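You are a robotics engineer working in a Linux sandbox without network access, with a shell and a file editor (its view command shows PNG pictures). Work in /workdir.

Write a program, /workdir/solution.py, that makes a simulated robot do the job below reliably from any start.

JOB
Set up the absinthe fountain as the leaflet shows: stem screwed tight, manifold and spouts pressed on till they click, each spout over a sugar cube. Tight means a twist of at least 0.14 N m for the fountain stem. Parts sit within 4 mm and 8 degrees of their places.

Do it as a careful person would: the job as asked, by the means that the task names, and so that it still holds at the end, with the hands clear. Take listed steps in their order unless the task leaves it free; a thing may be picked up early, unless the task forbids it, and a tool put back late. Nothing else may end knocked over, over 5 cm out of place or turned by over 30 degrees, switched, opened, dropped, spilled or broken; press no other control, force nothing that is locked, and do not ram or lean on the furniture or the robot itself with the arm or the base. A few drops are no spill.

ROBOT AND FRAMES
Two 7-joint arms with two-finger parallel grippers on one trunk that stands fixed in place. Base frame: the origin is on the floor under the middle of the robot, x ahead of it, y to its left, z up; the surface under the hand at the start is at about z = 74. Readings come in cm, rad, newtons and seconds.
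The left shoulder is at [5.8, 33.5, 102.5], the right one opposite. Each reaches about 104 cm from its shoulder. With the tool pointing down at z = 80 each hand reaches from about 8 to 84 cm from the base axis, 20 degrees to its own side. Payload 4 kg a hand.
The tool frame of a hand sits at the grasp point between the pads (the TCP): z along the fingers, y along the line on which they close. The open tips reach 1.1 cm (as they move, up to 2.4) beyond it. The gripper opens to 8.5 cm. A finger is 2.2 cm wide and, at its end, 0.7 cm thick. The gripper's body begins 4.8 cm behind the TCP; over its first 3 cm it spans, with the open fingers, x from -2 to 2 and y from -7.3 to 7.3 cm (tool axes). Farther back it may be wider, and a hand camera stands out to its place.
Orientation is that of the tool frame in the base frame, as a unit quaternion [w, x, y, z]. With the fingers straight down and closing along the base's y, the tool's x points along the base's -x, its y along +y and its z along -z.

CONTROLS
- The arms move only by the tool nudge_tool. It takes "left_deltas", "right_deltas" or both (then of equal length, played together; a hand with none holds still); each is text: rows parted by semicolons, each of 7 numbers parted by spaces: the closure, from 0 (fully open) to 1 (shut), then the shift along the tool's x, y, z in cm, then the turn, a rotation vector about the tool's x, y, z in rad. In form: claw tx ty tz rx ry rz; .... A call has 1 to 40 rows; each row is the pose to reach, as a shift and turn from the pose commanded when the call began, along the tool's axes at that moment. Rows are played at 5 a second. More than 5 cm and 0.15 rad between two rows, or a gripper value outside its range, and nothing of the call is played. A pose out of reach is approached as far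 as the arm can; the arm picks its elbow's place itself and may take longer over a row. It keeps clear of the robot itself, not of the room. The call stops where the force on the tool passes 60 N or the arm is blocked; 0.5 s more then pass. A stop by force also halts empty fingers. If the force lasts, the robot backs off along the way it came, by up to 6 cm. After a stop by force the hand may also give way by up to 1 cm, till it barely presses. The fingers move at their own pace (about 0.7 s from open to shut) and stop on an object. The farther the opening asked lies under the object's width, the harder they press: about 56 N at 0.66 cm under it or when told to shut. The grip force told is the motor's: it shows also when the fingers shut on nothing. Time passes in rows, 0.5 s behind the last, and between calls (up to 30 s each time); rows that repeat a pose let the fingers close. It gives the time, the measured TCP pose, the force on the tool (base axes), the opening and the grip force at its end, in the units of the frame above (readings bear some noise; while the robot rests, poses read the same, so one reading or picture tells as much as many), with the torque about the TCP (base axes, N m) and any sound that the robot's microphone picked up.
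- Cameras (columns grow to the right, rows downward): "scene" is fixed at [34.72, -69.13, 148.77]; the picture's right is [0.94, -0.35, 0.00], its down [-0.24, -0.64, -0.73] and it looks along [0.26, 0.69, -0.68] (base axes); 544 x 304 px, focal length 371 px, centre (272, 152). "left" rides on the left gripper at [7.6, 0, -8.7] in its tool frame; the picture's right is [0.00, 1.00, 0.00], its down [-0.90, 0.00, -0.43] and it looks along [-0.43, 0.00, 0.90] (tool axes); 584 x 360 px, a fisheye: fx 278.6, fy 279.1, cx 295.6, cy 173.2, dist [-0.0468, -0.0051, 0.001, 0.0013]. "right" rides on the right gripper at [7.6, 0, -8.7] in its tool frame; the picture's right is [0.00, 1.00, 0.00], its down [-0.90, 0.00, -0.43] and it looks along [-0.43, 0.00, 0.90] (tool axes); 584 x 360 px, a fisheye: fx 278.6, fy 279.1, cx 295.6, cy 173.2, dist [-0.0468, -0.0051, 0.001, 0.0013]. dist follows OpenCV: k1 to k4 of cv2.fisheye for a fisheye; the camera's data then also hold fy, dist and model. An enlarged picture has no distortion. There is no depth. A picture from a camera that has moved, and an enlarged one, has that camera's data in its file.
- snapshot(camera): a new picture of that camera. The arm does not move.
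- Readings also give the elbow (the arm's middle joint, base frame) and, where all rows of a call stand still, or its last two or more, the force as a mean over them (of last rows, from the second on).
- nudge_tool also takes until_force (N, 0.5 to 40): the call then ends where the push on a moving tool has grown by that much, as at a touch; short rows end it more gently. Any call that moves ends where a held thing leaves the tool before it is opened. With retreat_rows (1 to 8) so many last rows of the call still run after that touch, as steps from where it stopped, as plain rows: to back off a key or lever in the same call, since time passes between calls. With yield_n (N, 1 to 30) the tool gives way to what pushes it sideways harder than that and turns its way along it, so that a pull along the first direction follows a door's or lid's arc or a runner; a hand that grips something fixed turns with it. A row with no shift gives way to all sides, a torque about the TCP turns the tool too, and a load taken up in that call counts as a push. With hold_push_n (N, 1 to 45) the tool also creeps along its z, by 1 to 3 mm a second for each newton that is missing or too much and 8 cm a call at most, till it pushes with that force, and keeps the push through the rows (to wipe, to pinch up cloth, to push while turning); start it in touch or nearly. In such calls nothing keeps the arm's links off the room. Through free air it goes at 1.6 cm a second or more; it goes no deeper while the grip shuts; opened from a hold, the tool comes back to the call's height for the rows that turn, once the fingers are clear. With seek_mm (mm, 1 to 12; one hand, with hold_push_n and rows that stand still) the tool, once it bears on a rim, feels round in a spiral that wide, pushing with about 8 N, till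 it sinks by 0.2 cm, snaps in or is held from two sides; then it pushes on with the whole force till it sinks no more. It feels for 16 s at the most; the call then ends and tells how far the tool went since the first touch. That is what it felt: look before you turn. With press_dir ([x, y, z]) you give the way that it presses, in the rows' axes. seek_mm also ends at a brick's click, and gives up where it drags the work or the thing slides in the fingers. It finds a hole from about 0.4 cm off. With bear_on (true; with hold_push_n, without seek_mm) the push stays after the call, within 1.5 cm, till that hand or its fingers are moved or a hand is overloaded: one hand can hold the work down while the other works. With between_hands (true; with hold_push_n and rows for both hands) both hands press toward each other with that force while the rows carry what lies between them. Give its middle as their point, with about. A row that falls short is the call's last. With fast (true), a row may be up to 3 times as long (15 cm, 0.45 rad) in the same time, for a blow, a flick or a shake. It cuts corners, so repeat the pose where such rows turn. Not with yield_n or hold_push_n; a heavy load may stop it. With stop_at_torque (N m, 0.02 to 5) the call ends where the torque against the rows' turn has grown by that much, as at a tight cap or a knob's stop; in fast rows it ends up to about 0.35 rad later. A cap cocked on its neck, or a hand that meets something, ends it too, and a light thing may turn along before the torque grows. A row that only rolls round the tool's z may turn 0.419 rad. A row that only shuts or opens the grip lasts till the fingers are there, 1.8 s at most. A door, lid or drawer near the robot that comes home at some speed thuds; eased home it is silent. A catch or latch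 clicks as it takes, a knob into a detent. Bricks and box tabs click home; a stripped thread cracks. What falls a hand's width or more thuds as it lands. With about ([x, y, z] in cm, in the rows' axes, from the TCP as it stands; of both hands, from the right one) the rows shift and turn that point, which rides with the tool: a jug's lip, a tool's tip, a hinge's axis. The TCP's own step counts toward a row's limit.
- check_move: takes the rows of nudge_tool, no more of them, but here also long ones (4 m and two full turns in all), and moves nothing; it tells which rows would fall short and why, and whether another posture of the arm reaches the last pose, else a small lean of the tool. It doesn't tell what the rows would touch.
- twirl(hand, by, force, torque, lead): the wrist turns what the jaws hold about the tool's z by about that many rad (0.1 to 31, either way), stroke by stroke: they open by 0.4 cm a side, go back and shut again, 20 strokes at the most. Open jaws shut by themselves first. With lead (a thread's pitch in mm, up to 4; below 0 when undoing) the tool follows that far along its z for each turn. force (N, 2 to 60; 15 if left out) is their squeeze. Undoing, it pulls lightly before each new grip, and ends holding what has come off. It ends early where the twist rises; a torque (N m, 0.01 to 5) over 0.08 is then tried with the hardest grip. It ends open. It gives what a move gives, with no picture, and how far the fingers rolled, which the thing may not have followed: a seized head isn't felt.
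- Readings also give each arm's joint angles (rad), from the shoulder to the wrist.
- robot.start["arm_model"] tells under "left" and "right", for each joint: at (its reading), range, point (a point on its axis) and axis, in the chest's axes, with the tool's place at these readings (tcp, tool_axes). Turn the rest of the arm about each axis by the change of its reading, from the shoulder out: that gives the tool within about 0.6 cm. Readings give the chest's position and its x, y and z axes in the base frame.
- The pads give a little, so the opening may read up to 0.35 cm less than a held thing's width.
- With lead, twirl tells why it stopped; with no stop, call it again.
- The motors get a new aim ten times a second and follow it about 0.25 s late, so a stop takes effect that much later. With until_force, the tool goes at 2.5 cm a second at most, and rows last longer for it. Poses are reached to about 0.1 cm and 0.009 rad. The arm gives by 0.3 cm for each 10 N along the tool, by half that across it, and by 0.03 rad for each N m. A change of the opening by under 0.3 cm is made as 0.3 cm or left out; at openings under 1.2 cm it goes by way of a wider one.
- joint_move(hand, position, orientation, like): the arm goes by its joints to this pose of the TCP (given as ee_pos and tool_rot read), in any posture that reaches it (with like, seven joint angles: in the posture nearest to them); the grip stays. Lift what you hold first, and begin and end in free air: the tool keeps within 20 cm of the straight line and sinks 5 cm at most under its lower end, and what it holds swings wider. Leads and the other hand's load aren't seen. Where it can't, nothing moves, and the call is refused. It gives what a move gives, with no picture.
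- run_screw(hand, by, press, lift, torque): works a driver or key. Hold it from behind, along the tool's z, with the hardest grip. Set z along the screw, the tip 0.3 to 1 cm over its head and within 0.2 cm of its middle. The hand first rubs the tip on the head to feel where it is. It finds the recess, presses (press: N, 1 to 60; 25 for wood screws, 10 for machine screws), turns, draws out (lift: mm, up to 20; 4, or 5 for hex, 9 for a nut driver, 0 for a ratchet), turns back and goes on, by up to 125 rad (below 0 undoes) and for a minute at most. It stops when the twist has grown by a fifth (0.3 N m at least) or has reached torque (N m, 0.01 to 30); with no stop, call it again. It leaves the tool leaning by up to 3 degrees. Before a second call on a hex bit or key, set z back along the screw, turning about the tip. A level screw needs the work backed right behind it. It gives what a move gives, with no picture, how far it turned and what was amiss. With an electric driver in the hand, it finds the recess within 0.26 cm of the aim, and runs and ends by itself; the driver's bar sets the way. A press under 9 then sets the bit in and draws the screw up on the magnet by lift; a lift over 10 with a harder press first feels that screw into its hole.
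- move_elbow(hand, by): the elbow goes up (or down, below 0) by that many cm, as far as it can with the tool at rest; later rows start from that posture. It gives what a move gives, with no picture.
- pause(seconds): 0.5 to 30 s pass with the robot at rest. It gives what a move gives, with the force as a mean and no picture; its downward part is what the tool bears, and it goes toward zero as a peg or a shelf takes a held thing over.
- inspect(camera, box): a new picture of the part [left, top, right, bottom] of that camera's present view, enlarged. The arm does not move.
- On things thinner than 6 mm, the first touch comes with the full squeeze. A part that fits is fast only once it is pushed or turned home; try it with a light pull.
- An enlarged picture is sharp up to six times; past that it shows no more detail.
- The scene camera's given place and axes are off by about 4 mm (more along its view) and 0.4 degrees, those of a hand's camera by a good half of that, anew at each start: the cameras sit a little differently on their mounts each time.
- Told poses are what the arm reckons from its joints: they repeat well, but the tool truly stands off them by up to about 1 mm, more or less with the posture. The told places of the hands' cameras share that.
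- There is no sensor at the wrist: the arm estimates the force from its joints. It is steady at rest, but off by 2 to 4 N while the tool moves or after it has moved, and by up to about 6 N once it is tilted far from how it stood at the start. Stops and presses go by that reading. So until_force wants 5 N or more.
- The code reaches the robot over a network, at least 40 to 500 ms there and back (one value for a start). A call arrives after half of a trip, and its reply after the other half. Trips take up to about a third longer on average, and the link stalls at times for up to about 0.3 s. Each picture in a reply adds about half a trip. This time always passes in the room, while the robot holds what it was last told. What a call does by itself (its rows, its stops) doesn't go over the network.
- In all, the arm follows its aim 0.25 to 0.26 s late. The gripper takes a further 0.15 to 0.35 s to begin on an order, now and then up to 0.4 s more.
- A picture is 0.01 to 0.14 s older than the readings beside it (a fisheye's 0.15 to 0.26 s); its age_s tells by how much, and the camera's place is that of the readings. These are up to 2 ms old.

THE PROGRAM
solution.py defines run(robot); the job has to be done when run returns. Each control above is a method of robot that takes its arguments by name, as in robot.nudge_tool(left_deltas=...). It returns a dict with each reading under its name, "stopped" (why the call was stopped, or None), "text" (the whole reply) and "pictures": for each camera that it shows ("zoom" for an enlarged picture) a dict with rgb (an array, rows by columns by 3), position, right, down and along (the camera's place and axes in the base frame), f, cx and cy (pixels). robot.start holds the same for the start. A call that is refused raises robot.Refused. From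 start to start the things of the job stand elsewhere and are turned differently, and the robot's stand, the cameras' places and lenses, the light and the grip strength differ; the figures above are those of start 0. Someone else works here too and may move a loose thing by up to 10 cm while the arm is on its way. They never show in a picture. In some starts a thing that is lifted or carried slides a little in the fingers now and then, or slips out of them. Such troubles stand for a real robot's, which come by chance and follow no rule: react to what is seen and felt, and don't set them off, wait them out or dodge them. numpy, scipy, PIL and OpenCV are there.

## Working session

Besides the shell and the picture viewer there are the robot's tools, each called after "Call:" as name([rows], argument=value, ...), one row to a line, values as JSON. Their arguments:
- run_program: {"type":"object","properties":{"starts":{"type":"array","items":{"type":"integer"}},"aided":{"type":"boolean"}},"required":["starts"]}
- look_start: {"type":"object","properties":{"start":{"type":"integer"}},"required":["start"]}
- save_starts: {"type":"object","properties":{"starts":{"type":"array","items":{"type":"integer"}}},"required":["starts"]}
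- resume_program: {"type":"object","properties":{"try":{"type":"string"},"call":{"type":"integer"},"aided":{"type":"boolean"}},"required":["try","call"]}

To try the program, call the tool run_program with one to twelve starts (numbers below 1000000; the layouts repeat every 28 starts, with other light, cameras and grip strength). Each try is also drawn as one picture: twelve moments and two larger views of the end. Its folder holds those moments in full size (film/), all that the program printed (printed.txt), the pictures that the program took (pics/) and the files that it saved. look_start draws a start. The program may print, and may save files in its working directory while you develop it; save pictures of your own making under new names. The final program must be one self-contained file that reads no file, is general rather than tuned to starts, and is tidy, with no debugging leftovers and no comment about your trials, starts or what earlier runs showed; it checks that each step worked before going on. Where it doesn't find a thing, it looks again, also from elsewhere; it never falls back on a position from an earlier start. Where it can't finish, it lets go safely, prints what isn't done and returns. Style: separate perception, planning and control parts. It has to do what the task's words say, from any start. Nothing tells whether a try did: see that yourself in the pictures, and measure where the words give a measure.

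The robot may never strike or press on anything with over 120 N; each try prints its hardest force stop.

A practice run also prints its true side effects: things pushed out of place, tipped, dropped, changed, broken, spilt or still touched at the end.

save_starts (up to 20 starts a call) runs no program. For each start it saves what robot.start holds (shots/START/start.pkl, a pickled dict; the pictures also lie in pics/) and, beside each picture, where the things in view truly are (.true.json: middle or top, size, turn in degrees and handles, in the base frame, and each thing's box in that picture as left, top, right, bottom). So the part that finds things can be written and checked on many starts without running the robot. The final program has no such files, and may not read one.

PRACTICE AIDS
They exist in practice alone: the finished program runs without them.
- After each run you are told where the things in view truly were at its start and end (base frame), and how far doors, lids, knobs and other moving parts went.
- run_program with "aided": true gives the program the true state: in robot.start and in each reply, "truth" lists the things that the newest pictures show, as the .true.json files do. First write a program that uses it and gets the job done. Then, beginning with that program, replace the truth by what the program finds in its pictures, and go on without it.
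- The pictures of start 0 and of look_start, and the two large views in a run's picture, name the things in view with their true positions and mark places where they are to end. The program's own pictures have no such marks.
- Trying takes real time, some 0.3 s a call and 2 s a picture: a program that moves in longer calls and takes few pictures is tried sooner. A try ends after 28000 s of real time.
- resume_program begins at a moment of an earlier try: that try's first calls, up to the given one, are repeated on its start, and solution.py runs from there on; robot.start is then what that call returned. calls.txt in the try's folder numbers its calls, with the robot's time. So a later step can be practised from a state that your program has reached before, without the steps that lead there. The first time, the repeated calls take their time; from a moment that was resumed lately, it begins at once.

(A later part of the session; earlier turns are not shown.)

```bash
cd /workdir; cat src/20_see.py
```

```text
# --------------------------------------------------------------- perception

COLOURS = ('grey', 'gold', 'red', 'wood', 'white', 'green')
COLOUR_SHARE = 0.35
CAMERA_MOUNT = np.array([[0.0, -0.9021, -0.4315, 7.6],
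                         [1.0, 0.0, 0.0, 0.0],
                         [0.0, -0.4315, 0.9021, -8.7],
                         [0.0, 0.0, 0.0, 1.0]])


def ramp(value, zero, one):
    return np.clip((value - zero) / (one - zero), 0, 1)


def colour_maps(rgb):
    """How well each pixel fits each of COLOURS."""
    rgb = cv2.GaussianBlur(rgb.astype(np.float32), (0, 0), 0.7)
    red, green, blue = np.moveaxis(np.log(rgb + 12), -1, 0)
    warm, greenish = red - green, 2 * green - red - blue
    grey = ramp(greenish, 0.25, 0.12) * ramp(warm, 0.24, 0.16) * ramp(warm, -0.14, -0.05)
    maps = {'grey': grey,
            'gold': ramp(greenish, 0.1, 0.25) * ramp(warm, -0.05, 0.05),
            'red': ramp(greenish, -0.08, -0.2) * ramp(warm, 0.25, 0.4),
            'wood': ramp(greenish, 0.15, 0.06) * ramp(warm, 0.1, 0.17) * ramp(warm, 0.5, 0.4),
            'white': grey * ramp(warm, 0.18, 0.1) * ramp(rgb[..., 1], 110, 190),
            'green': ramp(greenish, 0.12, 0.22) * ramp(warm, 0.14, 0.06)}
    return [maps[colour] for colour in COLOURS]


def edge_map(rgb, valid, blur):
    """Thin edges as their strength times the cosine and sine of twice their direction."""
    roots = np.sqrt(rgb.astype(np.float32) + 10)
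    roots = cv2.GaussianBlur(2.2 * roots - 1.2 * roots.mean(axis=2, keepdims=True), (0, 0), blur)
    dx, dy = cv2.Sobel(roots, -1, 1, 0) / 8, cv2.Sobel(roots, -1, 0, 1) / 8
    doubled = np.sum(dx * dx - dy * dy + 2j * dx * dy, axis=2)
    size, angle = np.sqrt(np.abs(doubled)), np.angle(doubled) / 2
    rows, columns = np.indices(size.shape, np.float32)
    ridge = valid.copy()
    for side in (-1, 1):
        ridge &= size >= cv2.remap(size, columns + side * np.cos(angle), rows + side * np.sin(angle), cv2.INTER_LINEAR)
    noise = np.median(size[valid]) + 0.01 if valid.any() else 1.0
    strength = np.maximum(size - 1.8 * noise, 0)
    strength *= ridge / (strength + 2.0 * noise) / np.maximum(np.abs(np.cos(angle)), np.abs(np.sin(angle)))
    return -np.dstack([strength * np.cos(2 * angle), strength * np.sin(2 * angle)])


def widen(edges, blur):
    """Edges blurred so that a single one keeps its strength."""
    return cv2.GaussianBlur(edges, (0, 0), blur) * np.float32(blur * np.sqrt(2 * np.pi))


class Lens:
    """A camera's projection at the place where it stands."""

    def __init__(self, picture, pose):
        self.pose = pose
        self.focal = np.array([picture['f'], picture.get('fy', picture['f'])])
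        self.centre = np.array([picture['cx'], picture['cy']])
        self.distortion = picture['dist'] if picture.get('model') == 'fisheye' else None
        self.size = np.array(picture['rgb'].shape[1::-1])

    @property
    def eye(self):
        return self.pose[:3, 3]

    def project(self, points):
        local = (np.asarray(points) - self.eye) @ self.pose[:3, :3]
        if self.distortion is None:
            return self.centre + self.focal * local[..., :2] / np.maximum(local[..., 2:], 1e-3)
        aside = np.linalg.norm(local[..., :2], axis=-1, keepdims=True) + 1e-9
        angle = np.arctan2(aside, local[..., 2:]).clip(max=1.4)
        bent = angle * np.polyval([*self.distortion[::-1], 1], angle ** 2)
        return self.centre + self.focal * local[..., :2] * bent / aside


def told_pose(picture):
    pose = np.eye(4)
    pose[:3] = np.c_[picture['right'], picture['down'], picture['along'], picture['position']]
    return pose


class View(Lens):
    """A picture of a hand's camera, without what lies behind `covers`, the corners of convex bodies."""

    def __init__(self, picture, tool, mount_error, covers):
        super().__init__(picture, tool @ mount_error @ inverse(tool) @ told_pose(picture))
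        self.rgb, self.tool = np.asarray(picture['rgb']), tool
        valid = np.zeros(self.rgb.shape[:2], np.uint8)
        valid[3:-3, 3:-3] = 1
        if self.distortion is not None:
            cv2.circle(valid, self.centre.astype(int).tolist(), int(self.focal[0] * 0.97) + 100, 0, 200)
        for points in covers:
            if np.all((points - self.eye) @ self.pose[:3, 2] > 0.5):
                cv2.fillConvexPoly(valid, cv2.convexHull(self.project(points).clip(-9999, 9999).astype(np.int32)), 0)
        self.valid = valid > 0

    @cached_property
    def edges(self):
        return edge_map(self.rgb, self.valid, 1.2 if self.distortion is None else 0.8)

    @cached_property
    def colours(self):
        return dict(zip(COLOURS, np.float16(colour_maps(self.rgb))))

    def index(self, pixels):
        """Where these pixels lie in a flattened picture; those outside go to its rim."""
        pixels = (pixels + 0.5).clip(0, self.size - 1).astype(np.int32)
        return pixels[..., 1] * self.size[0] + pixels[..., 0]

    def shows(self, points):
        return self.valid.ravel()[self.index(self.project(points))]


def nudged(pose, pivot, change):
    """A pose shifted along and turned about the axes of the frame `pivot`."""
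    return pivot @ shift(*change[:3]) @ turn(*change[3:]) @ inverse(pivot) @ pose


def match(kind, pose, view, pivot, changes):
    """How well a view shows the shape at each of some small changes of a pose, and on how much of it."""
    def pixels(points):
        local = apply(inverse(pivot), points)
        motions = [0 * local + axis for axis in np.eye(3)] + [np.cross(axis, local) for axis in np.eye(3)]
        here = view.project(points)
        rates = np.array([view.project(points + 1e-3 * motion @ pivot[:3, :3].T) - here for motion in motions]) * 1e3
        return here.astype(np.float32) + np.tensordot(changes.astype(np.float32), rates.astype(np.float32), 1)

    points, tangents, weights = kind.edges(pose, view.eye)
    shown = view.shows(points)
    if shown.sum() < 10:
        return np.zeros(len(changes)), 0.0
    share = weights[shown].sum() / weights.sum()
    points, tangents, weights = points[shown], tangents[shown], weights[shown]
    along = unit(view.project(points + 0.01 * tangents) - view.project(points))
    places = pixels(points)
    scatter = np.sqrt(np.mean(np.sum((places - places.mean(axis=0)) * along[:, ::-1] * [1, -1], axis=2) ** 2))
    found = widen(view.edges, float(np.clip(0.45 * scatter, 1.2, 12))).reshape(-1, 2)[view.index(places)]
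    agreement = found[..., 0] * (along[:, 0] ** 2 - along[:, 1] ** 2) + found[..., 1] * 2 * along.prod(axis=1)
    scores = agreement.clip(0, 1) @ weights / weights.sum()
    tints = []
    for colour, points in kind.patches(pose, view.eye).items():
        points = points[view.shows(points)]
        if len(points):
            tints.append(view.colours[colour].ravel()[view.index(pixels(points))].mean(axis=1, dtype=float))
    if tints:
        scores = (1 - COLOUR_SHARE) * scores + COLOUR_SHARE * np.mean(tints, axis=0)
    return scores, share


def judge(kind, pose, views, pivot=np.eye(4), changes=np.zeros((1, 6))):
    scores, shares = zip(*[match(kind, pose, view, pivot, changes) for view in views])
    return np.array(shares) @ np.array(scores) / max(sum(shares), 0.3)


def fit(kind, pose, views, doubt, pivot=None):
    """The pose near `pose` that the views support best, and its score from 0 to 1.

    `doubt` gives the standard deviations of the shifts along and the turns about the
    axes of `pivot` (upright axes through the thing's middle if left out).  Samples are
    drawn round the best ones so far, on edges that get sharper as they close in.
    """
    pivot = shift(*apply(pose, kind.middle)) if pivot is None else pivot
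    doubt = np.array(doubt, float)
    free = np.flatnonzero(doubt)
    random = np.random.default_rng(0)
    mean, covariance = np.zeros(len(free)), np.eye(len(free))
    for _ in range(5 + len(free)):
        samples = random.multivariate_normal(mean, covariance, 120 * len(free))
        change, changes = np.zeros(6), np.zeros((len(samples), 6))
        change[free], changes[:, free] = mean * doubt[free], (samples - mean) * doubt[free]
        scores = judge(kind, nudged(pose, pivot, change), views, pivot, changes) - 0.003 * np.sum(samples ** 2, axis=1)
        best = samples[np.argsort(-scores)[:len(samples) // 12]]
        mean, covariance = best.mean(axis=0), 1.3 * np.atleast_2d(np.cov(best.T)) + 0.1 * covariance
    change[free] = mean * doubt[free]
    pose = nudged(pose, pivot, change)
    return pose, float(judge(kind, pose, views)[0])


def fit_sparingly(kind, pose, views, doubts, pivot, margin=0.03):
    """The fit within the first of ever wider doubts, unless one within a wider doubt is clearly better."""
    best, best_score = pose, -1.0
    for doubt in doubts:
        found, score = fit(kind, pose, views, doubt, pivot)
        if score > best_score + margin:
            best, best_score = found, score
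    return best, best_score


def resting_doubt(thing, slack):
    """How a thing that rests on a level surface may have moved, by about `slack` at its rim."""
    has_heading = thing.kind.period or abs(thing.pose[2, 2]) < 0.9
    return [slack, slack, 0, 0, 0, min(0.25, slack / thing.kind.radius) if has_heading else 0]


def estimate_mount_error(views, thing):
    """How a hand's camera sits off its told place, from several views of one upright round thing."""
    kind, top = thing.kind, UP * thing.kind.surface[:, 2].max()
    sightings = []
    for view in views:
        pose, score = fit(kind, thing.pose, [view], resting_doubt(thing, 0.4))
        if score > kind.least_score:
            sightings.append((view, apply(fit(kind, pose, [view], [0.1, 0.1, 0.25, 0, 0, 0])[0], top)))
    if len(sightings) < 5:
        raise Lost(thing, f'there are too few good views of the {kind.name}')

    def error(values):
        return CAMERA_MOUNT @ shift(*values[:3]) @ turn(*values[3:6]) @ inverse(CAMERA_MOUNT)

    def misfit(values):
        terms = [values[:3] / 0.22, values[3:6] / 0.004]
        for view, seen in sightings:
            off = apply(view.tool @ error(values) @ inverse(view.tool), seen) - [*values[6:], TABLE + top[2]]
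            ray = unit(seen - view.eye)
            terms.append((off - 0.85 * ray * (off @ ray)) / 0.03)
        return np.concatenate(terms)

    found = optimize.least_squares(misfit, np.r_[np.zeros(6), thing.pose[:2, 3]],
                                   x_scale=[1, 1, 1, 0.02, 0.02, 0.02, 1, 1])
    if np.sqrt(np.mean(found.fun[6:] ** 2)) > 2.5:
        raise Lost(thing, f'the views of the {kind.name} do not agree')
    return error(found.x)


class Overview:
    """Several views laid over each other on level planes, to search a part of the table.

    Unless things may have been `upset`, they are looked for in their usual rest alone.
    """

    CELL, FARTHEST = 0.2, 91

    def __init__(self, views, low, high, upset):
        self.views, self.low, self.upset = views, np.array(low, float), upset
        self.shape = np.round((np.array(high) - low) / self.CELL).astype(int)
        self.sheets = [self.rectify(view) for view in views]
        self.planes = {}

    def rectify(self, view):
        """A view's weighted edges and colours on the table round the point under the camera."""
        height = view.eye[2] - TABLE
        half = int(1.25 * height / self.CELL)
        y, x = np.meshgrid(*[np.arange(-half, half + 1) * self.CELL] * 2)
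        pixels = view.project(view.eye + np.dstack([x, y, 0 * x - height])).astype(np.float32)
        valid = cv2.remap(view.valid.astype(np.uint8), pixels, None, cv2.INTER_NEAREST) > 0
        rgb = cv2.remap(view.rgb, pixels, None, cv2.INTER_LINEAR)
        weight = valid * np.maximum((height ** 2 / (height ** 2 + x * x + y * y)) ** 3 - 0.058, 0)
        sheet = np.dstack([widen(edge_map(rgb, valid, 0.7), 1.1), *colour_maps(rgb), valid])
        return (sheet * (8000 * weight[..., None]).astype(np.float32)).astype(np.int16)

    def plane(self, z):
        """The two layers of edges and those of the colours, in per cent, at a height."""
        height = round(2 * (z - TABLE)) / 2
        if height not in self.planes:
            total = np.zeros((*self.shape, 3 + len(COLOURS)), np.float32)
            for view, sheet in zip(self.views, self.sheets):
                scale = 1 - height / (view.eye[2] - TABLE)
                x, y = (view.eye[:2] - self.low) / self.CELL - scale * (len(sheet) // 2)
                total += cv2.warpAffine(sheet, np.array([[scale, 0, y], [0, scale, x]]), self.shape[::-1].tolist())
            layers = np.moveaxis(total[..., :-1] / (total[..., -1:] + 160), -1, 0)
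            layers[:2] /= np.maximum(np.hypot(*layers[:2]), 1)
            self.planes[height] = np.ascontiguousarray(100 * layers, np.int8)
        return self.planes[height]

    def probes(self, kind, rest):
        """Points of a resting shape as seen from above, with tangent, colour (-1 at an edge) and weight."""
        pose, eye = lifted(rest, TABLE), np.array([0.1, 0, 500])
        points, tangents, weights = kind.edges(pose, eye)
        patches = {colour: spots for colour, spots in kind.patches(pose, eye).items() if len(spots)}
        groups = [(points, tangents, -1, weights, 1 - COLOUR_SHARE * bool(patches), 130)]
        groups += [(spots, 0 * spots, COLOURS.index(colour), np.ones(len(spots)), COLOUR_SHARE / len(patches), 40)
                   for colour, spots in patches.items()]
        rows = []
        for points, tangents, colour, weights, share, most in groups:
            usable = np.flatnonzero((points[:, 2] < TABLE + 12) & (np.abs(tangents[:, 2]) < 0.95))
            pick = np.random.default_rng(0).permutation(usable)[:most]
            rows.append(np.c_[points[pick], tangents[pick], np.full(len(pick), colour),
                              share * weights[pick] / weights[pick].sum()])
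        return np.vstack(rows)

    def support(self, probes, yaw):
        """How well the views agree with probes that are turned by `yaw`, for each cell of their origin."""
        total = np.zeros(self.shape, np.uint16)
        cells = np.round(apply(turn(z=yaw), probes[:, :3])[:, :2] / self.CELL).astype(int)
        for cell, (_, _, z, dx, dy, _, colour, weight) in zip(cells, probes):
            origins, spots = [tuple(map(slice, np.maximum(way, 0), np.maximum(self.shape + np.minimum(way, 0), 0)))
                              for way in (-cell, cell)]
            layers, angle = self.plane(z)[:, *spots], np.pi - 2 * (np.arctan2(dy, dx) + yaw)
            if colour >= 0:
                layers, angle = layers[[2 + int(colour)] * 2], 0
            total[origins] += cv2.addWeighted(layers[0], 500 * weight * np.cos(angle),
                                              layers[1], 500 * weight * np.sin(angle), 0, dtype=cv2.CV_16U)
        return total / np.float32(50000)

    def candidates(self, kind, rest):
        """Likely places for a shape at rest, the best first."""
        period = kind.period if abs(rest[2, 2]) > 0.99 else 2 * np.pi
        probes = self.probes(kind, rest)
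        best, best_yaw = np.zeros(self.shape, np.float32), np.zeros(self.shape)
        for yaw in np.arange(0, period + 1e-6, np.clip(0.5 / kind.radius, 0.05, 0.2)):
            score = self.support(probes, yaw)
            best_yaw[score > best] = yaw
            best = np.maximum(best, score)
        peaks = np.argwhere((best == ndimage.maximum_filter(best, 13)) & (best > 0.1))
        for cell in sorted(peaks, key=lambda cell: -best[tuple(cell)])[:200]:
            pose = shift(*(self.low + cell * self.CELL), TABLE) @ turn(z=best_yaw[tuple(cell)]) @ rest
            yield Thing(kind, pose, upset=self.upset)

    def plausible(self, thing):
        """Whether a thing would lie within reach with bare table round it, or be a leaflet that faces the robot."""
        if thing.kind is LEAFLET:
            return thing.pose[0, 1] > 0.7
        ring = thing.middle[:2] + circle(thing.kind.radius + 1, 0, 0.5)[0][:, :2]
        rows, columns = ((ring - self.low) / self.CELL).astype(int).clip(0, self.shape - 1).T
        bare = self.plane(TABLE)[2 + COLOURS.index('green'), rows, columns].mean()
        return thing.middle[0] < self.FARTHEST and bare > 40

    def refine(self, thing):
        """Fits a thing to the three views that show it best, and returns its score."""
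        shares = np.array([view.shows(thing.surface()[::7]).mean() for view in self.views])
        ranges = np.array([np.linalg.norm(view.eye - thing.middle) for view in self.views])
        best = np.argsort(-shares ** 2 / ranges)[:3]
        poses, scores = zip(*[fit(thing.kind, thing.pose, [self.views[k]], resting_doubt(thing, 0.25)) for k in best])
        thing.pose = poses[np.argmax(scores)]
        weights = ramp(shares[best] / (shares.max() + 1e-6), 0.2, 0.6)
        return weights @ scores / max(weights.sum(), 1.5)

    def options(self, kind, count, known):
        """Things of a kind that may be at places which the `known` things leave free, each with its score."""
        stands = [(thing, BLOCK_TOP, 0) for thing in known if thing.kind is BLOCK and kind is CUBE] + [(None, 0, 0)]
        if self.upset and kind not in (LEAFLET, BASE, BLOCK):
            # The colour of the marble lends false support to whatever is grey or white.
            stands += [(thing, BASE_TOP, 0.22 * (kind.solids[0].colour in ('grey', 'white')))
                       for thing in known if thing.kind is BASE]
        rests = kind.rests[:None if self.upset else 1]
        for rank, ((stand, height, discount), rest) in enumerate(itertools.product(stands, rests)):
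            free = (thing for thing in self.candidates(kind, lifted(rest, height))
                    if (stand.covers(thing.middle) if stand else self.plausible(thing))
                    and not any(thing.meets(other) for other in known if other is not stand))
            for thing in itertools.islice(free, count):
                yield self.refine(thing) - 0.05 * bool(rank) - discount, thing

    def identify(self, wanted, known, phantoms=()):
        """The things that together explain the views best, at most as many of each kind as are `wanted`.

        One counts for less for each of the `phantoms`, things that were missed, that it resembles.
        """
        spare = 12 if self.upset and len(wanted) < 3 else 2 + len(wanted) // 3
        scored = [(score - 0.12 * sum(map(thing.resembles, phantoms)), thing)
                  for kind, count in wanted.items() for score, thing in self.options(kind, count + spare, known)]
        scored = [(score, thing) for score, thing in scored if score > 0.28]
        if not scored:
            return []
        scores, things = zip(*scored)
        rules = [([thing.kind is kind for thing in things], count) for kind, count in wanted.items()]
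        rules += [([thing in pair for thing in things], 1)
                  for pair in itertools.combinations(things, 2) if Thing.meets(*pair)]
        members, limits = zip(*rules)
        best = optimize.milp(0.2 - np.array(scores), integrality=1, bounds=(0, 1),
                             constraints=(np.array(members, float), 0, limits))
        return [thing for thing, chosen in zip(things, best.x) if chosen > 0.5]
```

```bash
cd /workdir; cat src/45_place.py
```

```text
# ------------------------------------------------- looking round the workplace

STOCK = {LEAFLET: 1, BASE: 1, BLOCK: 1, SEAL: 1, SPOUT: 2, GLOBE: 1, GLASS: 2, STEM: 1, MANIFOLD: 1,
         GRILLE: 2, LID: 1, CUBE: 2}
HIDDEN_BY_FINGERS = (CUBE,)  # Gripped, these show no sides; they are taken to sit midway between the pads.
SURVEYS = [[(x, y) for y, way in ((48, 1), (21, -1), (-33, 1), (-6, -1)) for x in (44, 62, 79)[::way]],
           [(x, y) for y, way in ((58, 1), (34, -1), (10, 1), (-40, 1), (-16, -1)) for x in (38, 54, 72)[::way]]]


class Workplace:
    """The things on the table as far as they are known, and the looking that keeps this true."""

    def __init__(self, hands):
        self.hands, self.surveys = hands, itertools.cycle(SURVEYS)
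        self.things, self.phantoms = [], []

    def other(self, hand):
        return self.hands[hand is self.hands[0]]

    def nearest_hands(self, point):
        return sorted(self.hands, key=lambda hand: np.linalg.norm(point - hand.arm.shoulder))

    def loose(self, *kinds):
        return [thing for thing in self.things if thing.kind in kinds and not thing.fitted]

    def space(self, hand=None, without=()):
        """What is in a hand's way; till the leaflet is found, that is all up to its height."""
        apart = [*without] + [each.held for each in self.hands]
        return Space([thing for thing in self.things if thing not in apart], hand and self.other(hand).balls(),
                     TABLE if self.loose(LEAFLET) else TABLE + 25)

    def park(self, hand):
        if distance(hand.pose, hand.home) > 1:
            hand.travel(hand.home, self.space(hand))

    def go(self, hand, tool):
        """Takes a hand to a pose, with the other one out of the way if that can be."""
        with contextlib.suppress(NoWay):
            self.park(self.other(hand))
        hand.travel(tool, self.space(hand))

    def covers(self, hand, point, thing=None):
        """Balls round what the hands put between a camera and a point, but for the thing looked at."""
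        eye = apply(hand.pose, CAMERA_MOUNT[:3, 3])
        other = self.other(hand)
        balls = other.arm.balls(other.joints, other.gap)
        if hand.held not in (None, thing):
            points = hand.held.surface()[::3]
            balls = np.vstack([balls, np.c_[points, np.full(len(points), 0.7)]])
        return balls[np.linalg.norm(balls[:, :3] - eye, axis=1) < np.linalg.norm(point - eye) + 0.5]

    def look_down(self, hand, point, height):
        """Takes a hand to where it looks down on a point, and tells whether there is such a place."""
        tool = plan_view(hand.arm, hand.joints, point, height, self.space(), hand.gap, hand.load())
        if tool is not None:
            self.go(hand, tool)
        return tool is not None

    def overview(self, points, low=TABLE_LOW, high=TABLE_HIGH):
        """Views from above on some points of the table, put together."""
        views = []
        for point in np.c_[points, np.full(len(points), TABLE)]:
            for height, hand in itertools.product((29.5, 37), self.nearest_hands(point)):
                if self.look_down(hand, point, height):
                    views.append(hand.snapshot(self.covers(hand, point)))
                    break
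        if not views:
            raise Trouble('no hand gets a view of the table')
        return Overview(views, np.maximum(low, TABLE_LOW), np.minimum(high, TABLE_HIGH), bool(self.things))

    def overviews(self, near):
        """Ever more overviews: round a point if one is given, then of the whole table."""
        for angles in () if near is None else (around(4), around(4) + np.pi / 4):
            points = near[:2] + 10 * np.c_[np.cos(angles), np.sin(angles)]
            yield self.overview(points.clip((38, -42), (82, 62)), near[:2] - 26, near[:2] + 26)
        for _ in SURVEYS:
            yield self.overview(next(self.surveys))

    def missing(self):
        counts = {kind: count - sum(thing.kind is kind for thing in self.things) for kind, count in STOCK.items()}
        return {kind: count for kind, count in counts.items() if count}

    def take_stock(self, near=None):
        """Looks till all things are found, or till there is nowhere else to look from."""
        confusable = {LID, GRILLE} <= set(self.missing())
        for overview in self.overviews(near):
            for kinds in ([LEAFLET], [BASE], [BLOCK], STOCK):
                wanted = {kind: count for kind, count in self.missing().items() if kind in kinds}
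                self.things += overview.identify(wanted, self.things, self.phantoms)
            if not self.missing():
                break
        else:
            self.phantoms.clear()
        if confusable and self.loose(LID):
            self.tell_lid_from_grilles()

    def tell_lid_from_grilles(self):
        """From afar they look alike; the one that is clearly a lid when seen close up becomes the lid."""
        lid = self.loose(LID)[0]
        for thing in [lid] + self.loose(GRILLE):
            if max(tilt_of(lid.pose), tilt_of(thing.pose)) < 0.1:
                for hand in itertools.islice(self.viewpoints(thing), 1):
                    views, doubt = [self.close_up(hand, thing, thing.middle)], resting_doubt(thing, 0.45)
                    if fit(LID, thing.pose, views, doubt)[1] > fit(GRILLE, thing.pose, views, doubt)[1] + 0.07:
                        lid.kind, thing.kind = thing.kind, LID
                        return

    def look_for_missed(self, afresh):
        """Looks for the things that were missed or, `afresh`, for all loose parts, to tell them apart anew."""
        missed = [thing for thing in self.things if thing.missed]
        self.phantoms += missed
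        if afresh:
            for hand in self.hands:
                self.park(hand)
            missed += [thing for thing in self.loose(*GRASPS) if thing not in [hand.held for hand in self.hands]]
        self.things = [thing for thing in self.things if thing not in missed]
        if missed:
            self.take_stock(missed[0].middle if len(missed) == 1 else None)

    def close_up(self, hand, thing, point, radius=None):
        return hand.inspect(point, radius or thing.kind.radius + 1.5, self.covers(hand, point, thing))

    def sight(self, hand, thing, doubt, point=None, radius=None):
        """Measures a thing's pose in an enlarged view of it, or of its part round `point`."""
        point = thing.middle if point is None else point
        pose, score = fit(thing.kind, thing.pose, [self.close_up(hand, thing, point, radius)], doubt, shift(*point))
        if score < thing.kind.least_score:
            raise Lost(thing, f'the {thing.kind.name} is not where it was')
        return pose

    def sight_loose(self, hand, thing):
        """Measures the pose of a thing on the table; after a fall it may lie aslant or the other way up."""
        kind, flat = thing.kind, resting_doubt(thing, 0.45)
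        if not thing.upset:
            return self.sight(hand, thing, flat)
        poses = [thing.pose]
        if abs(thing.pose[2, 2]) > 0.99 and any(rest[2, 2] < -0.99 for rest in kind.rests):
            poses.append(thing.pose @ shift(*kind.middle) @ turn(x=np.pi) @ shift(*-kind.middle))
        view, doubts = self.close_up(hand, thing, thing.middle), [flat, [0.35, 0.35, 0.2, 0.12, 0.12, flat[5]]]
        pose, score = max((fit_sparingly(kind, pose, [view], doubts, shift(*thing.middle), 0.07) for pose in poses),
                          key=lambda found: found[1])
        if score < kind.least_score * (1 if tilt_of(pose) < 0.5 else 0.8):
            raise Lost(thing, f'the {kind.name} is not where it was')
        return pose

    def sight_between_fingers(self, hand, thing):
        """Corrects the pose of a resting thing that the fingers stand round."""
        view = self.close_up(hand, thing, thing.middle)
        pose, score = fit(thing.kind, thing.pose, [view], resting_doubt(thing, 0.14))
        if score > judge(thing.kind, thing.pose, [view])[0]:
            thing.pose = pose

    def sight_offered(self, hand, thing):
        """Measures the pose of what the other hand holds out."""
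        doubts = [0.25, 0.25, 0, 0, 0, 0], [0.3, 0.3, 0.1, 0.02, 0.02, 0]
        view = self.close_up(hand, thing, thing.middle)
        pose, score = fit_sparingly(thing.kind, thing.pose, [view], doubts, thing.pose @ shift(*thing.kind.middle))
        if score < 0.6 * thing.kind.least_score:
            raise Trouble(f'the {thing.kind.name} does not show where it is held out')
        return pose

    def sight_held(self, hand, wary=False):
        """Measures how the held thing sits between the fingers, and tells whether that is about as it was gripped.

        If `wary`, as in front of other parts, it takes a clear change to overrule the last measurement.
        """
        thing = hand.held
        spin, roll = 0.015 * bool(thing.kind.period), 0.03 if thing.kind is SEAL else 0.012
        doubts = [[0.1, 0.05, 0, 0, 0, spin], [0.2, 0.04, 0.18, roll, 0.06, spin]]
        if thing.kind in HIDDEN_BY_FINGERS:
            doubts = [[0.1, 0, 0, 0, 0, 0]]
        view = self.close_up(hand, thing, thing.middle)
        pose, score = fit_sparingly(thing.kind, thing.pose, [view], doubts, hand.pose @ shift(z=1.5))
        change = np.linalg.norm(apply(pose, thing.kind.surface) - thing.surface(), axis=1).max()
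        gain = score - judge(thing.kind, thing.pose, [view])[0]
        if (change > 0.16 and gain > 0.12) if wary else gain > 0.01:
            thing.pose, hand.hold = pose, inverse(hand.pose) @ pose
        shows = score > 0.6 * thing.kind.least_score or thing.kind in HIDDEN_BY_FINGERS
        return shows and tilt_of(hand.hold @ hand.grasp.pose) < 0.3

    def viewpoints(self, thing):
        """Hands that look at a thing: first from where they are, then from other places."""
        yield from [hand for hand in self.hands if np.linalg.norm(hand.pose[:3, 3] - thing.top) < 14]
        for height, hand in itertools.product((9, 16), self.nearest_hands(thing.top)):
            if self.look_down(hand, thing.top, height):
                yield hand

    def sightings(self, thing, support=None):
        """The poses in which a fitted thing shows from one viewpoint after another.

        With a `support`, that is measured in the same view, and the thing is taken to lie flat on it.
        """
        spin = 0.04 * bool(thing.kind.period)
        doubts = [[0.25, 0.25, 0, 0, 0, spin]]
        if support is None:
            doubts += [[0.3, 0.3, 0.35, 0.05, 0.05, spin], [0.5, 0.5, 0.6, 0.2, 0.2, spin]]
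        for hand in itertools.islice(self.viewpoints(thing), 3):
            view = self.close_up(hand, support or thing, thing.top)
            if support:
                pose, score = fit(support.kind, support.pose, [view], resting_doubt(support, 0.25))
                if score > support.kind.least_score:
                    thing.pose, support.pose = pose @ inverse(support.pose) @ thing.pose, pose
            pose, score = fit_sparingly(thing.kind, thing.pose, [view], doubts, shift(*thing.top))
            if score > thing.kind.least_score:
                yield pose

    def calibrate(self, hand, misgivings):
        """Finds how a hand's camera sits on its mount, by looking at one upright round thing from all round."""
        def awkwardness(thing):
            return abs(np.hypot(*(thing.middle - hand.arm.shoulder)[:2]) - 48) + 50 * misgivings[thing.kind]

        upright = [thing for thing in self.loose(GRILLE, SEAL, LID, MANIFOLD) if tilt_of(thing.pose) < 0.1]
        thing = min(upright, key=awkwardness, default=None)
        if thing is None:
            raise Trouble('there is nothing to calibrate the cameras on')
        misgivings[thing.kind] += 1
        x, y, _ = thing.top - hand.arm.shoulder
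        hand.mount_error, views = np.eye(4), []
        self.park(self.other(hand))
        for k, (back, aside) in enumerate([(9, 0), (23, 7), (9, 0), (23, -7)] * 2):
            for more in (0, 4, 8):
                yaw = np.arctan2(y, x) + hand.outward * (0.4 + k * np.pi / 4)
                tool = shift(*thing.top) @ turn(z=yaw) @ DOWN @ shift(0, aside, -back - more)
                posture = hand.arm.solve(tool)
                if posture is not None and self.space(hand).clearance(hand.arm.balls(posture, hand.gap)) > 2:
                    self.go(hand, tool)
                    views.append(self.close_up(hand, thing, thing.middle))
                    break
        hand.mount_error, hand.calibrated = estimate_mount_error(views, thing), True
        misgivings.clear()
```

```bash
cd /workdir; cat src/50_job.py
```

```text
# ------------------------------------------------------------------ the job

@dataclass(eq=False)
class Seat:
    """Where a part belongs: at `place` on the part of the seat `support`.

    Put on lightly it stands `proud` above that; put on off centre by more than `play`, `rim` above it.
    The seat's `thing` is `firm` once it needs no more pressing, `seen` if it was seen to sit,
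    and `done` once there is no more to do about it.
    """
    kind: Kind
    support: 'Seat'
    place: np.ndarray
    rim: float
    proud: float = 0.0
    play: float = 0.1
    thing: Thing = None
    firm: bool = False
    seen: bool = False
    done: bool = False

    @property
    def goal(self):
        """The part's pose: on its support as that was last seen, and square with the base."""
        if self.support is None:
            return self.thing.pose
        pose = self.support.goal @ self.place
        pose[:3, 3] = apply(self.support.thing.pose, self.place[:3, 3])
        return pose

    @property
    def fast(self):
        """Whether the part would not come off again without pulling the fountain along."""
        return self.firm and self.kind in (STEM, *PRESS_LIMITS)

    def holds(self, pose):
        """Whether a part seen at this pose sits in the seat."""
        off = inverse(self.goal) @ pose
        x, y, z = apply(off, self.kind.middle) - self.kind.middle
        return (np.hypot(x, y) < (0.25 if self.kind is CUBE else 0.55) and abs(z) < min(0.4, self.rim / 2)
                and tilt_of(off) < 0.09 and (self.kind is CUBE or abs(yaw_of(off)) < 0.12))


def leaflet_steps(base):
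    """The seats in the order in which the leaflet fills them."""
    stem = Seat(STEM, base, shift(z=1.8), 1.2, 0.4)
    glasses = [Seat(GLASS, base, shift(side * RING_OFFSET, 0, 1.2), 0.6) for side in (1, -1)]
    grilles = [Seat(GRILLE, glass, shift(z=8.1), 0.7) for glass in glasses]
    cubes = [Seat(CUBE, grille, shift(z=0.75), 0.9) for grille in grilles]
    manifold = Seat(MANIFOLD, stem, shift(z=11.05), 1.35, 0.15)
    socket = shift(SOCKET_OFFSET, 0, SOCKET_TOP + 0.05)
    spouts = [Seat(SPOUT, manifold, turn(z=yaw) @ socket, 1.45, 0.2, 0.07) for yaw in (0, np.pi)]
    seal = Seat(SEAL, manifold, shift(z=2.55), 2.45, 1.55, 0.055)
    globe = Seat(GLOBE, seal, shift(z=1.25), 1.75)
    lid = Seat(LID, globe, shift(z=10.2), 0.8)
    return [stem, *glasses, *grilles, *cubes, manifold, *spouts, seal, globe, lid]


SEARCH_SPIRAL = [0.6 * np.sqrt(k) * np.array([np.cos(2.4 * k), np.sin(2.4 * k)]) for k in range(40)]
TIGHTENING_TORQUE, THREAD_LEAD = 0.25, 1.25
PRESS_LIMITS = {MANIFOLD: 56, SPOUT: 45, SEAL: 34}
PUSH_LIMITS = {SPOUT: 26, SEAL: 19}
MOST_SETBACKS = 10


class Job:
    """Fills the seats one by one; after a setback it looks at the table again and goes on."""

    def __init__(self, robot):
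        readings = dict(robot.start)
        self.hands = [Hand(robot, side, readings) for side in ('left', 'right')]
        self.by_arm = {hand.arm: hand for hand in self.hands}
        self.place = Workplace(self.hands)
        self.base = Seat(BASE, None, np.eye(4), 0)
        self.seats = leaflet_steps(self.base)
        self.misgivings = Counter()

    # Moving parts about

    def close_in(self, hand, thing, grasp):
        tool = thing.pose @ grasp.pose
        hand.move(tool @ shift(z=-0.6 * BACK))
        if not hand.approach(tool):
            raise Lost(thing, f'the {hand.side} hand met something on its way to the {thing.kind.name}')

    def pick(self, hand, thing, stance):
        thing.pose, grasp = stance.pose, stance.grasp
        hand.grip(grasp.opening)
        self.place.go(hand, stance.tool @ shift(z=-BACK))
        thing.pose = self.place.sight_loose(hand, thing)
        if np.linalg.norm(thing.pose[2, :3] - stance.pose[2, :3]) > 0.15:
            raise Trouble(f'the {thing.kind.name} lies otherwise than it seemed')
        self.close_in(hand, thing, grasp)
        self.place.sight_between_fingers(hand, thing)
        hand.take(thing, grasp)
        if thing.kind in HIDDEN_BY_FINGERS:
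            hand.hold = shift(y=-(hand.hold @ grasp.pose)[1, 3]) @ hand.hold
        else:
            self.place.sight_between_fingers(hand, thing)
            hand.hold = inverse(hand.pose) @ thing.pose
        hand.move(lifted(hand.aim, RISE), step=1.5)

    def put_down(self, hand, stance):
        """Sets the held thing down on the table."""
        self.place.go(hand, lifted(hand.tool_for(stance.pose), RISE))
        self.place.sight_held(hand)
        tool = hand.tool_for(stance.pose)
        if hand.approach(lifted(tool, 0.8)):
            hand.touch_down(lifted(tool, -0.15))
        hand.held.pose = stance.pose
        hand.release()
        hand.back_off()

    def set_aside(self, hand):
        self.put_down(hand, plan_setting_aside(hand.arm, hand.grasp, hand.held.kind, self.place.space()))

    def hand_over(self, give, take):
        giver, taker = self.by_arm[give.arm], self.by_arm[take.arm]
        thing = giver.held
        self.place.go(giver, giver.tool_for(give.pose))
        self.place.sight_held(giver)
        giver.move(giver.tool_for(give.pose))
        taker.grip(take.grasp.opening)
        taker.travel(take.tool @ shift(z=-BACK), self.place.space(taker))
        offered = Thing(thing.kind, thing.pose @ inverse(give.pose) @ take.pose)
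        offered.pose = self.place.sight_offered(taker, offered)
        self.close_in(taker, offered, take.grasp)
        taker.take(offered, take.grasp)
        taker.held = thing
        giver.release()
        giver.back_off()
        self.place.sight_held(taker)
        return taker

    def easiest_pick(self, thing, *ignored):
        holds, space = itertools.product(self.by_arm, GRASPS[thing.kind]), self.place.space(without=(thing, *ignored))
        return min(stances(holds, thing.kind, thing.pose, space).values(), key=lambda stance: stance.cost, default=None)

    def make_room(self, thing):
        """Sets a loose part aside if it keeps both hands from a thing."""
        if self.easiest_pick(thing) is None:
            for other in sorted(self.place.loose(*GRASPS), key=lambda other: distance(other.pose, thing.pose))[1:4]:
                stance = self.easiest_pick(thing, other) and self.easiest_pick(other)
                if stance:
                    self.pick(self.by_arm[stance.arm], other, stance)
                    self.set_aside(self.by_arm[stance.arm])
                    return

    def bring(self, seat):
        """Gets a part into a hand that can fit it; returns the hand and its stance at the seat."""
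        thing = min(self.place.loose(seat.kind), key=lambda thing: distance(thing.pose, seat.goal), default=None)
        if thing is None:
            self.place.take_stock()
            raise Trouble(f'a {seat.kind.name} had to be looked for again')
        self.make_room(thing)
        for _ in range(3):
            space = self.place.space(without=[thing])
            transfer = plan_transfer(list(self.by_arm), thing, seat.goal, space, self.misgivings)
            self.misgivings.update({(stance.arm, stance.grasp) for stance in (transfer.pick, transfer.place)})
            hand = self.by_arm[transfer.pick.arm]
            self.pick(hand, thing, transfer.pick)
            if transfer.meeting:
                hand = self.hand_over(*transfer.meeting)
            if transfer.final:
                return hand, transfer.place
            self.put_down(hand, transfer.place)
        raise Trouble(f'the {thing.kind.name} does not get to its place')

    # Fitting

    def move_base(self, pose):
        """Takes it that the base, with all that is on it, stands at `pose`."""
        change, self.base.thing.pose = pose @ inverse(self.base.thing.pose), pose
        for seat in self.seats:
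            if seat.thing:
                seat.thing.pose = seat.goal if seat.seen else change @ seat.thing.pose

    def sight_support(self, hand, seat, tool):
        """Looks past the held part at what it is to be put on."""
        place, base, support, point = self.place, self.base.thing, seat.support.thing, seat.goal[:3, 3]
        place.go(hand, plan_lookout(hand.arm, tool, point, place.space(hand), hand.gap, hand.load()))
        if seat.kind in (STEM, MANIFOLD):
            pose = place.sight(hand, base, [0.35, 0.35, 0, 0, 0, 0.02])
            self.move_base(pose if support is base else base.pose @ turn(z=yaw_of(pose) - yaw_of(base.pose)))
        if support is base:
            self.move_base(place.sight(hand, base, [0.25, 0.25, 0, 0, 0, 0], point, 6.5))
        else:
            support.pose = place.sight(hand, support, resting_doubt(support, 0.25), support.top, 5.5)

    def push_in(self, hand, seat, tool, usual_touch):
        """Tells whether the held part has found its seat, and pushes it on if it fits tightly."""
        entered = height_over(hand.pose, tool) < (seat.proud + seat.rim) / 2
        if seat.kind is SEAL and (entered or hand.pose[2, 3] < usual_touch - 0.12):
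            # Rubber hardly sinks in by itself; pushed while on the rim, it turns and leads the tool aside.
            hand.press(PUSH_LIMITS[SEAL], 0.2)
            deep = hand.pose[2, 3] < max(usual_touch, tool[2, 3] + seat.rim) - 0.7
            return deep and self.place.sight_held(hand, wary=True) and tilt_of(hand.held.pose) < 0.12
        if entered and seat.kind is SPOUT:
            hand.press(PUSH_LIMITS[SPOUT])
        return entered

    def insert(self, hand, seat, spin):
        """Lowers the held part into its seat, and tells how high it stands; off the rim it tries again close by."""
        hand.move(lifted(hand.tool_for(seat.goal @ spin), RISE))
        hand.clicked, touches = False, []
        for offset in SEARCH_SPIRAL:
            if not self.place.sight_held(hand, wary=bool(touches)):
                raise Trouble(f'the {seat.kind.name} has turned between the fingers')
            tool = shift(*seat.play * offset) @ hand.tool_for(seat.goal @ spin)
            if not hand.approach(lifted(tool, seat.rim + 0.6)):
                raise Trouble(f'something is in the way of the {seat.kind.name}')
            hand.touch_down(lifted(tool, -0.2))
            if height_over(hand.pose, tool) > seat.rim + 0.3:
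                hand.touch_down(lifted(tool, -0.2))
            usual_touch = np.median(touches[-5:] or [hand.pose[2, 3]])
            touches.append(hand.pose[2, 3])
            if self.push_in(hand, seat, tool, usual_touch):
                return max(0, height_over(hand.pose, tool))
            hand.withdraw(lifted(tool, seat.rim + 0.6))
        raise Trouble(f'the {seat.kind.name} does not go into its place')

    def screw(self, hand, seat, tool):
        """Turns the stem down its thread till it is tight."""
        hand.move(lifted(tool, seat.proud), step=0.5)
        for _ in range(3):
            if hand.twirl(TIGHTENING_TORQUE, THREAD_LEAD):
                return True
        return False

    def put_on(self, seat):
        hand, stance = self.bring(seat)
        thing, spin = hand.held, inverse(seat.goal) @ stance.pose
        self.sight_support(hand, seat, stance.tool)
        height = self.insert(hand, seat, spin)
        hand.release()
        thing.pose = lifted(seat.goal, height)
        if seat.kind is STEM and not self.screw(hand, seat, seat.goal @ spin @ stance.grasp.pose):
            raise Trouble('the stem does not get tight')
        thing.fitted, seat.thing, seat.firm = True, thing, hand.clicked or seat.kind not in PRESS_LIMITS
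        if seat.firm:
            thing.pose = seat.goal
        hand.back_off()

    def press_home(self, seat):
        """Presses a part home with the fingertips."""
        thing = seat.thing
        options = stances(itertools.product(self.by_arm, TOUCHES[seat.kind]), seat.kind, thing.pose,
                          self.place.space(without=[thing]))
        if not options:
            raise Trouble(f'no hand can press on the {seat.kind.name}')
        hold, stance = min(options.items(), key=lambda option: option[1].cost + self.misgivings[option[0]]
                           + 0.02 * distance(self.by_arm[option[1].arm].pose, option[1].tool))
        self.misgivings[hold] += 1
        hand = self.by_arm[stance.arm]
        hand.grip(stance.grasp.opening)
        self.place.go(hand, lifted(stance.tool, RISE))
        x, y, _ = (self.place.sight(hand, thing, [0.2, 0.2, 0.15, 0, 0, 0]) - thing.pose)[:3, 3]
        hand.move(shift(x, y, 1.0) @ stance.tool)
        hand.clicked = False
        hand.press(PRESS_LIMITS[seat.kind])
        height = max(0, height_over(thing.pose, seat.goal) + height_over(hand.pose, stance.tool))
        seat.firm = hand.clicked or seat.kind is SEAL and height < 0.35
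        thing.pose = lifted(seat.goal, 0 if seat.firm else height)
        hand.withdraw(lifted(hand.aim, RISE))

    def vacate(self, seat):
        """Takes it that a seat's part, and all that stood on it, is loose again."""
        for above in self.seats:
            if above.support is seat and above.thing:
                above.thing.missed = True
                self.vacate(above)
        seat.thing.fitted = seat.firm = seat.seen = seat.done = False
        seat.thing = None

    def look_over(self, seat):
        """Notes whether a part is seen to sit in its place; returns the pose it was last seen in, if any."""
        pose, seat.seen = None, False
        for pose in self.place.sightings(seat.thing, seat.support.thing if seat.kind is CUBE else None):
            seat.seen = seat.holds(pose)
            if seat.seen:
                break
        return pose

    def verify(self, seat):
        """Makes sure by sight that a part sits in its place; if not, it counts as loose again unless it is fast."""
        thing, pose = seat.thing, self.look_over(seat)
        if seat.seen or seat.fast:
            return
        if pose is None:
            raise Lost(thing, f'the {thing.kind.name} does not show in its place')
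        self.vacate(seat)
        thing.pose = pose
        raise Trouble(f'the {thing.kind.name} does not sit as it should')

    def fill(self, seat):
        if seat.thing is None:
            self.put_on(seat)
        for _ in range(3):
            if not seat.firm:
                self.press_home(seat)
        self.verify(seat)
        seat.done = True
        self.misgivings.clear()

    # Getting ready, at the start and after a setback

    def get_clear(self, hand):
        """Takes a hand away from what it is close to."""
        if self.place.space(hand).clearance(hand.balls()) < 2.5:
            hand.withdraw(lifted(hand.aim, RISE) if hand.held else hand.aim @ shift(z=-BACK))

    def find_fountain(self):
        """Looks again for the base, and for the parts on it that were missed."""
        base = self.base.thing
        loose = [thing for thing in self.place.things if not thing.fitted and not thing.missed]
        found = next((thing for overview in self.place.overviews(base.middle)
                      for thing in overview.identify({BASE: 1}, loose)), None)
        if found is None:
            raise Trouble('the base is not to be found')
        self.move_base(max(poses_alike(BASE, found.pose), key=lambda pose: pose[:3, 0] @ base.pose[:3, 0]))
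        base.missed = False
        for seat in self.seats:
            if seat.thing and seat.thing.missed:
                if next(self.place.sightings(seat.thing), None) is None:
                    self.vacate(seat)
                else:
                    seat.thing.missed = False

    def get_ready(self, afresh):
        """Sees to it that the hands are clear and empty, all things are known and the cameras are calibrated."""
        place = self.place
        for hand in sorted(self.hands, key=lambda hand: hand.held is not None):
            self.get_clear(hand)
            if hand.held is None:
                hand.grip(FULL_GAP)
        if any(thing.missed and thing.fitted for thing in place.things):
            self.find_fountain()
        place.look_for_missed(afresh)
        if self.base.thing is None:
            place.take_stock()
        for hand in self.hands:
            if hand.held:
                self.set_aside(hand)
        if self.base.thing is None:
            if not place.loose(BASE):
                raise Trouble('the base is not to be found')
            self.base.thing = place.loose(BASE)[0]
            self.base.thing.fitted = True
        for hand in self.hands:
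            if not hand.calibrated:
                place.calibrate(hand, self.misgivings)

    # The whole

    def work(self):
        """Fills the seats that are open, and at last looks whether each spout is over its cube.

        A setback may have upset a cube, so those that have no spout over them yet are checked anew.
        """
        cubes, spouts = ([seat for seat in self.seats if seat.kind is kind] for kind in (CUBE, SPOUT))
        for cube, spout in zip(cubes, spouts):
            cube.done &= spout.thing is not None
        for seat in self.seats:
            if not seat.done:
                self.fill(seat)
        for seat in cubes + spouts:
            self.look_over(seat)

    def finish(self):
        for hand in sorted(self.hands, key=lambda hand: hand.held is not None):
            with contextlib.suppress(Trouble):
                self.get_clear(hand)
                if hand.held:
                    self.set_aside(hand)
                self.place.park(hand)
        for seat in self.seats:
            if seat.thing is None:
                print(f'Not done: a {seat.kind.name} is not in its place.')
            elif not seat.firm:
                print(f'Not done: a {seat.kind.name} is on but did not go home.')
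            elif not seat.seen:
                print(f'Not sure: a {seat.kind.name} is on but was not seen to sit in its place.')

    def run(self):
        setbacks, in_a_row = Counter(), 0
        try:
            while in_a_row < MOST_SETBACKS:
                try:
                    self.get_ready(afresh=in_a_row % 4 == 3)
                    self.work()
                    break
                except Trouble as trouble:
                    print(f'Setback: {trouble}.')
                    step = sum(seat.done for seat in self.seats)
                    in_a_row = setbacks[step] = setbacks[step] + 1
        finally:
            self.finish()


def run(robot):
    Job(robot).run()
```

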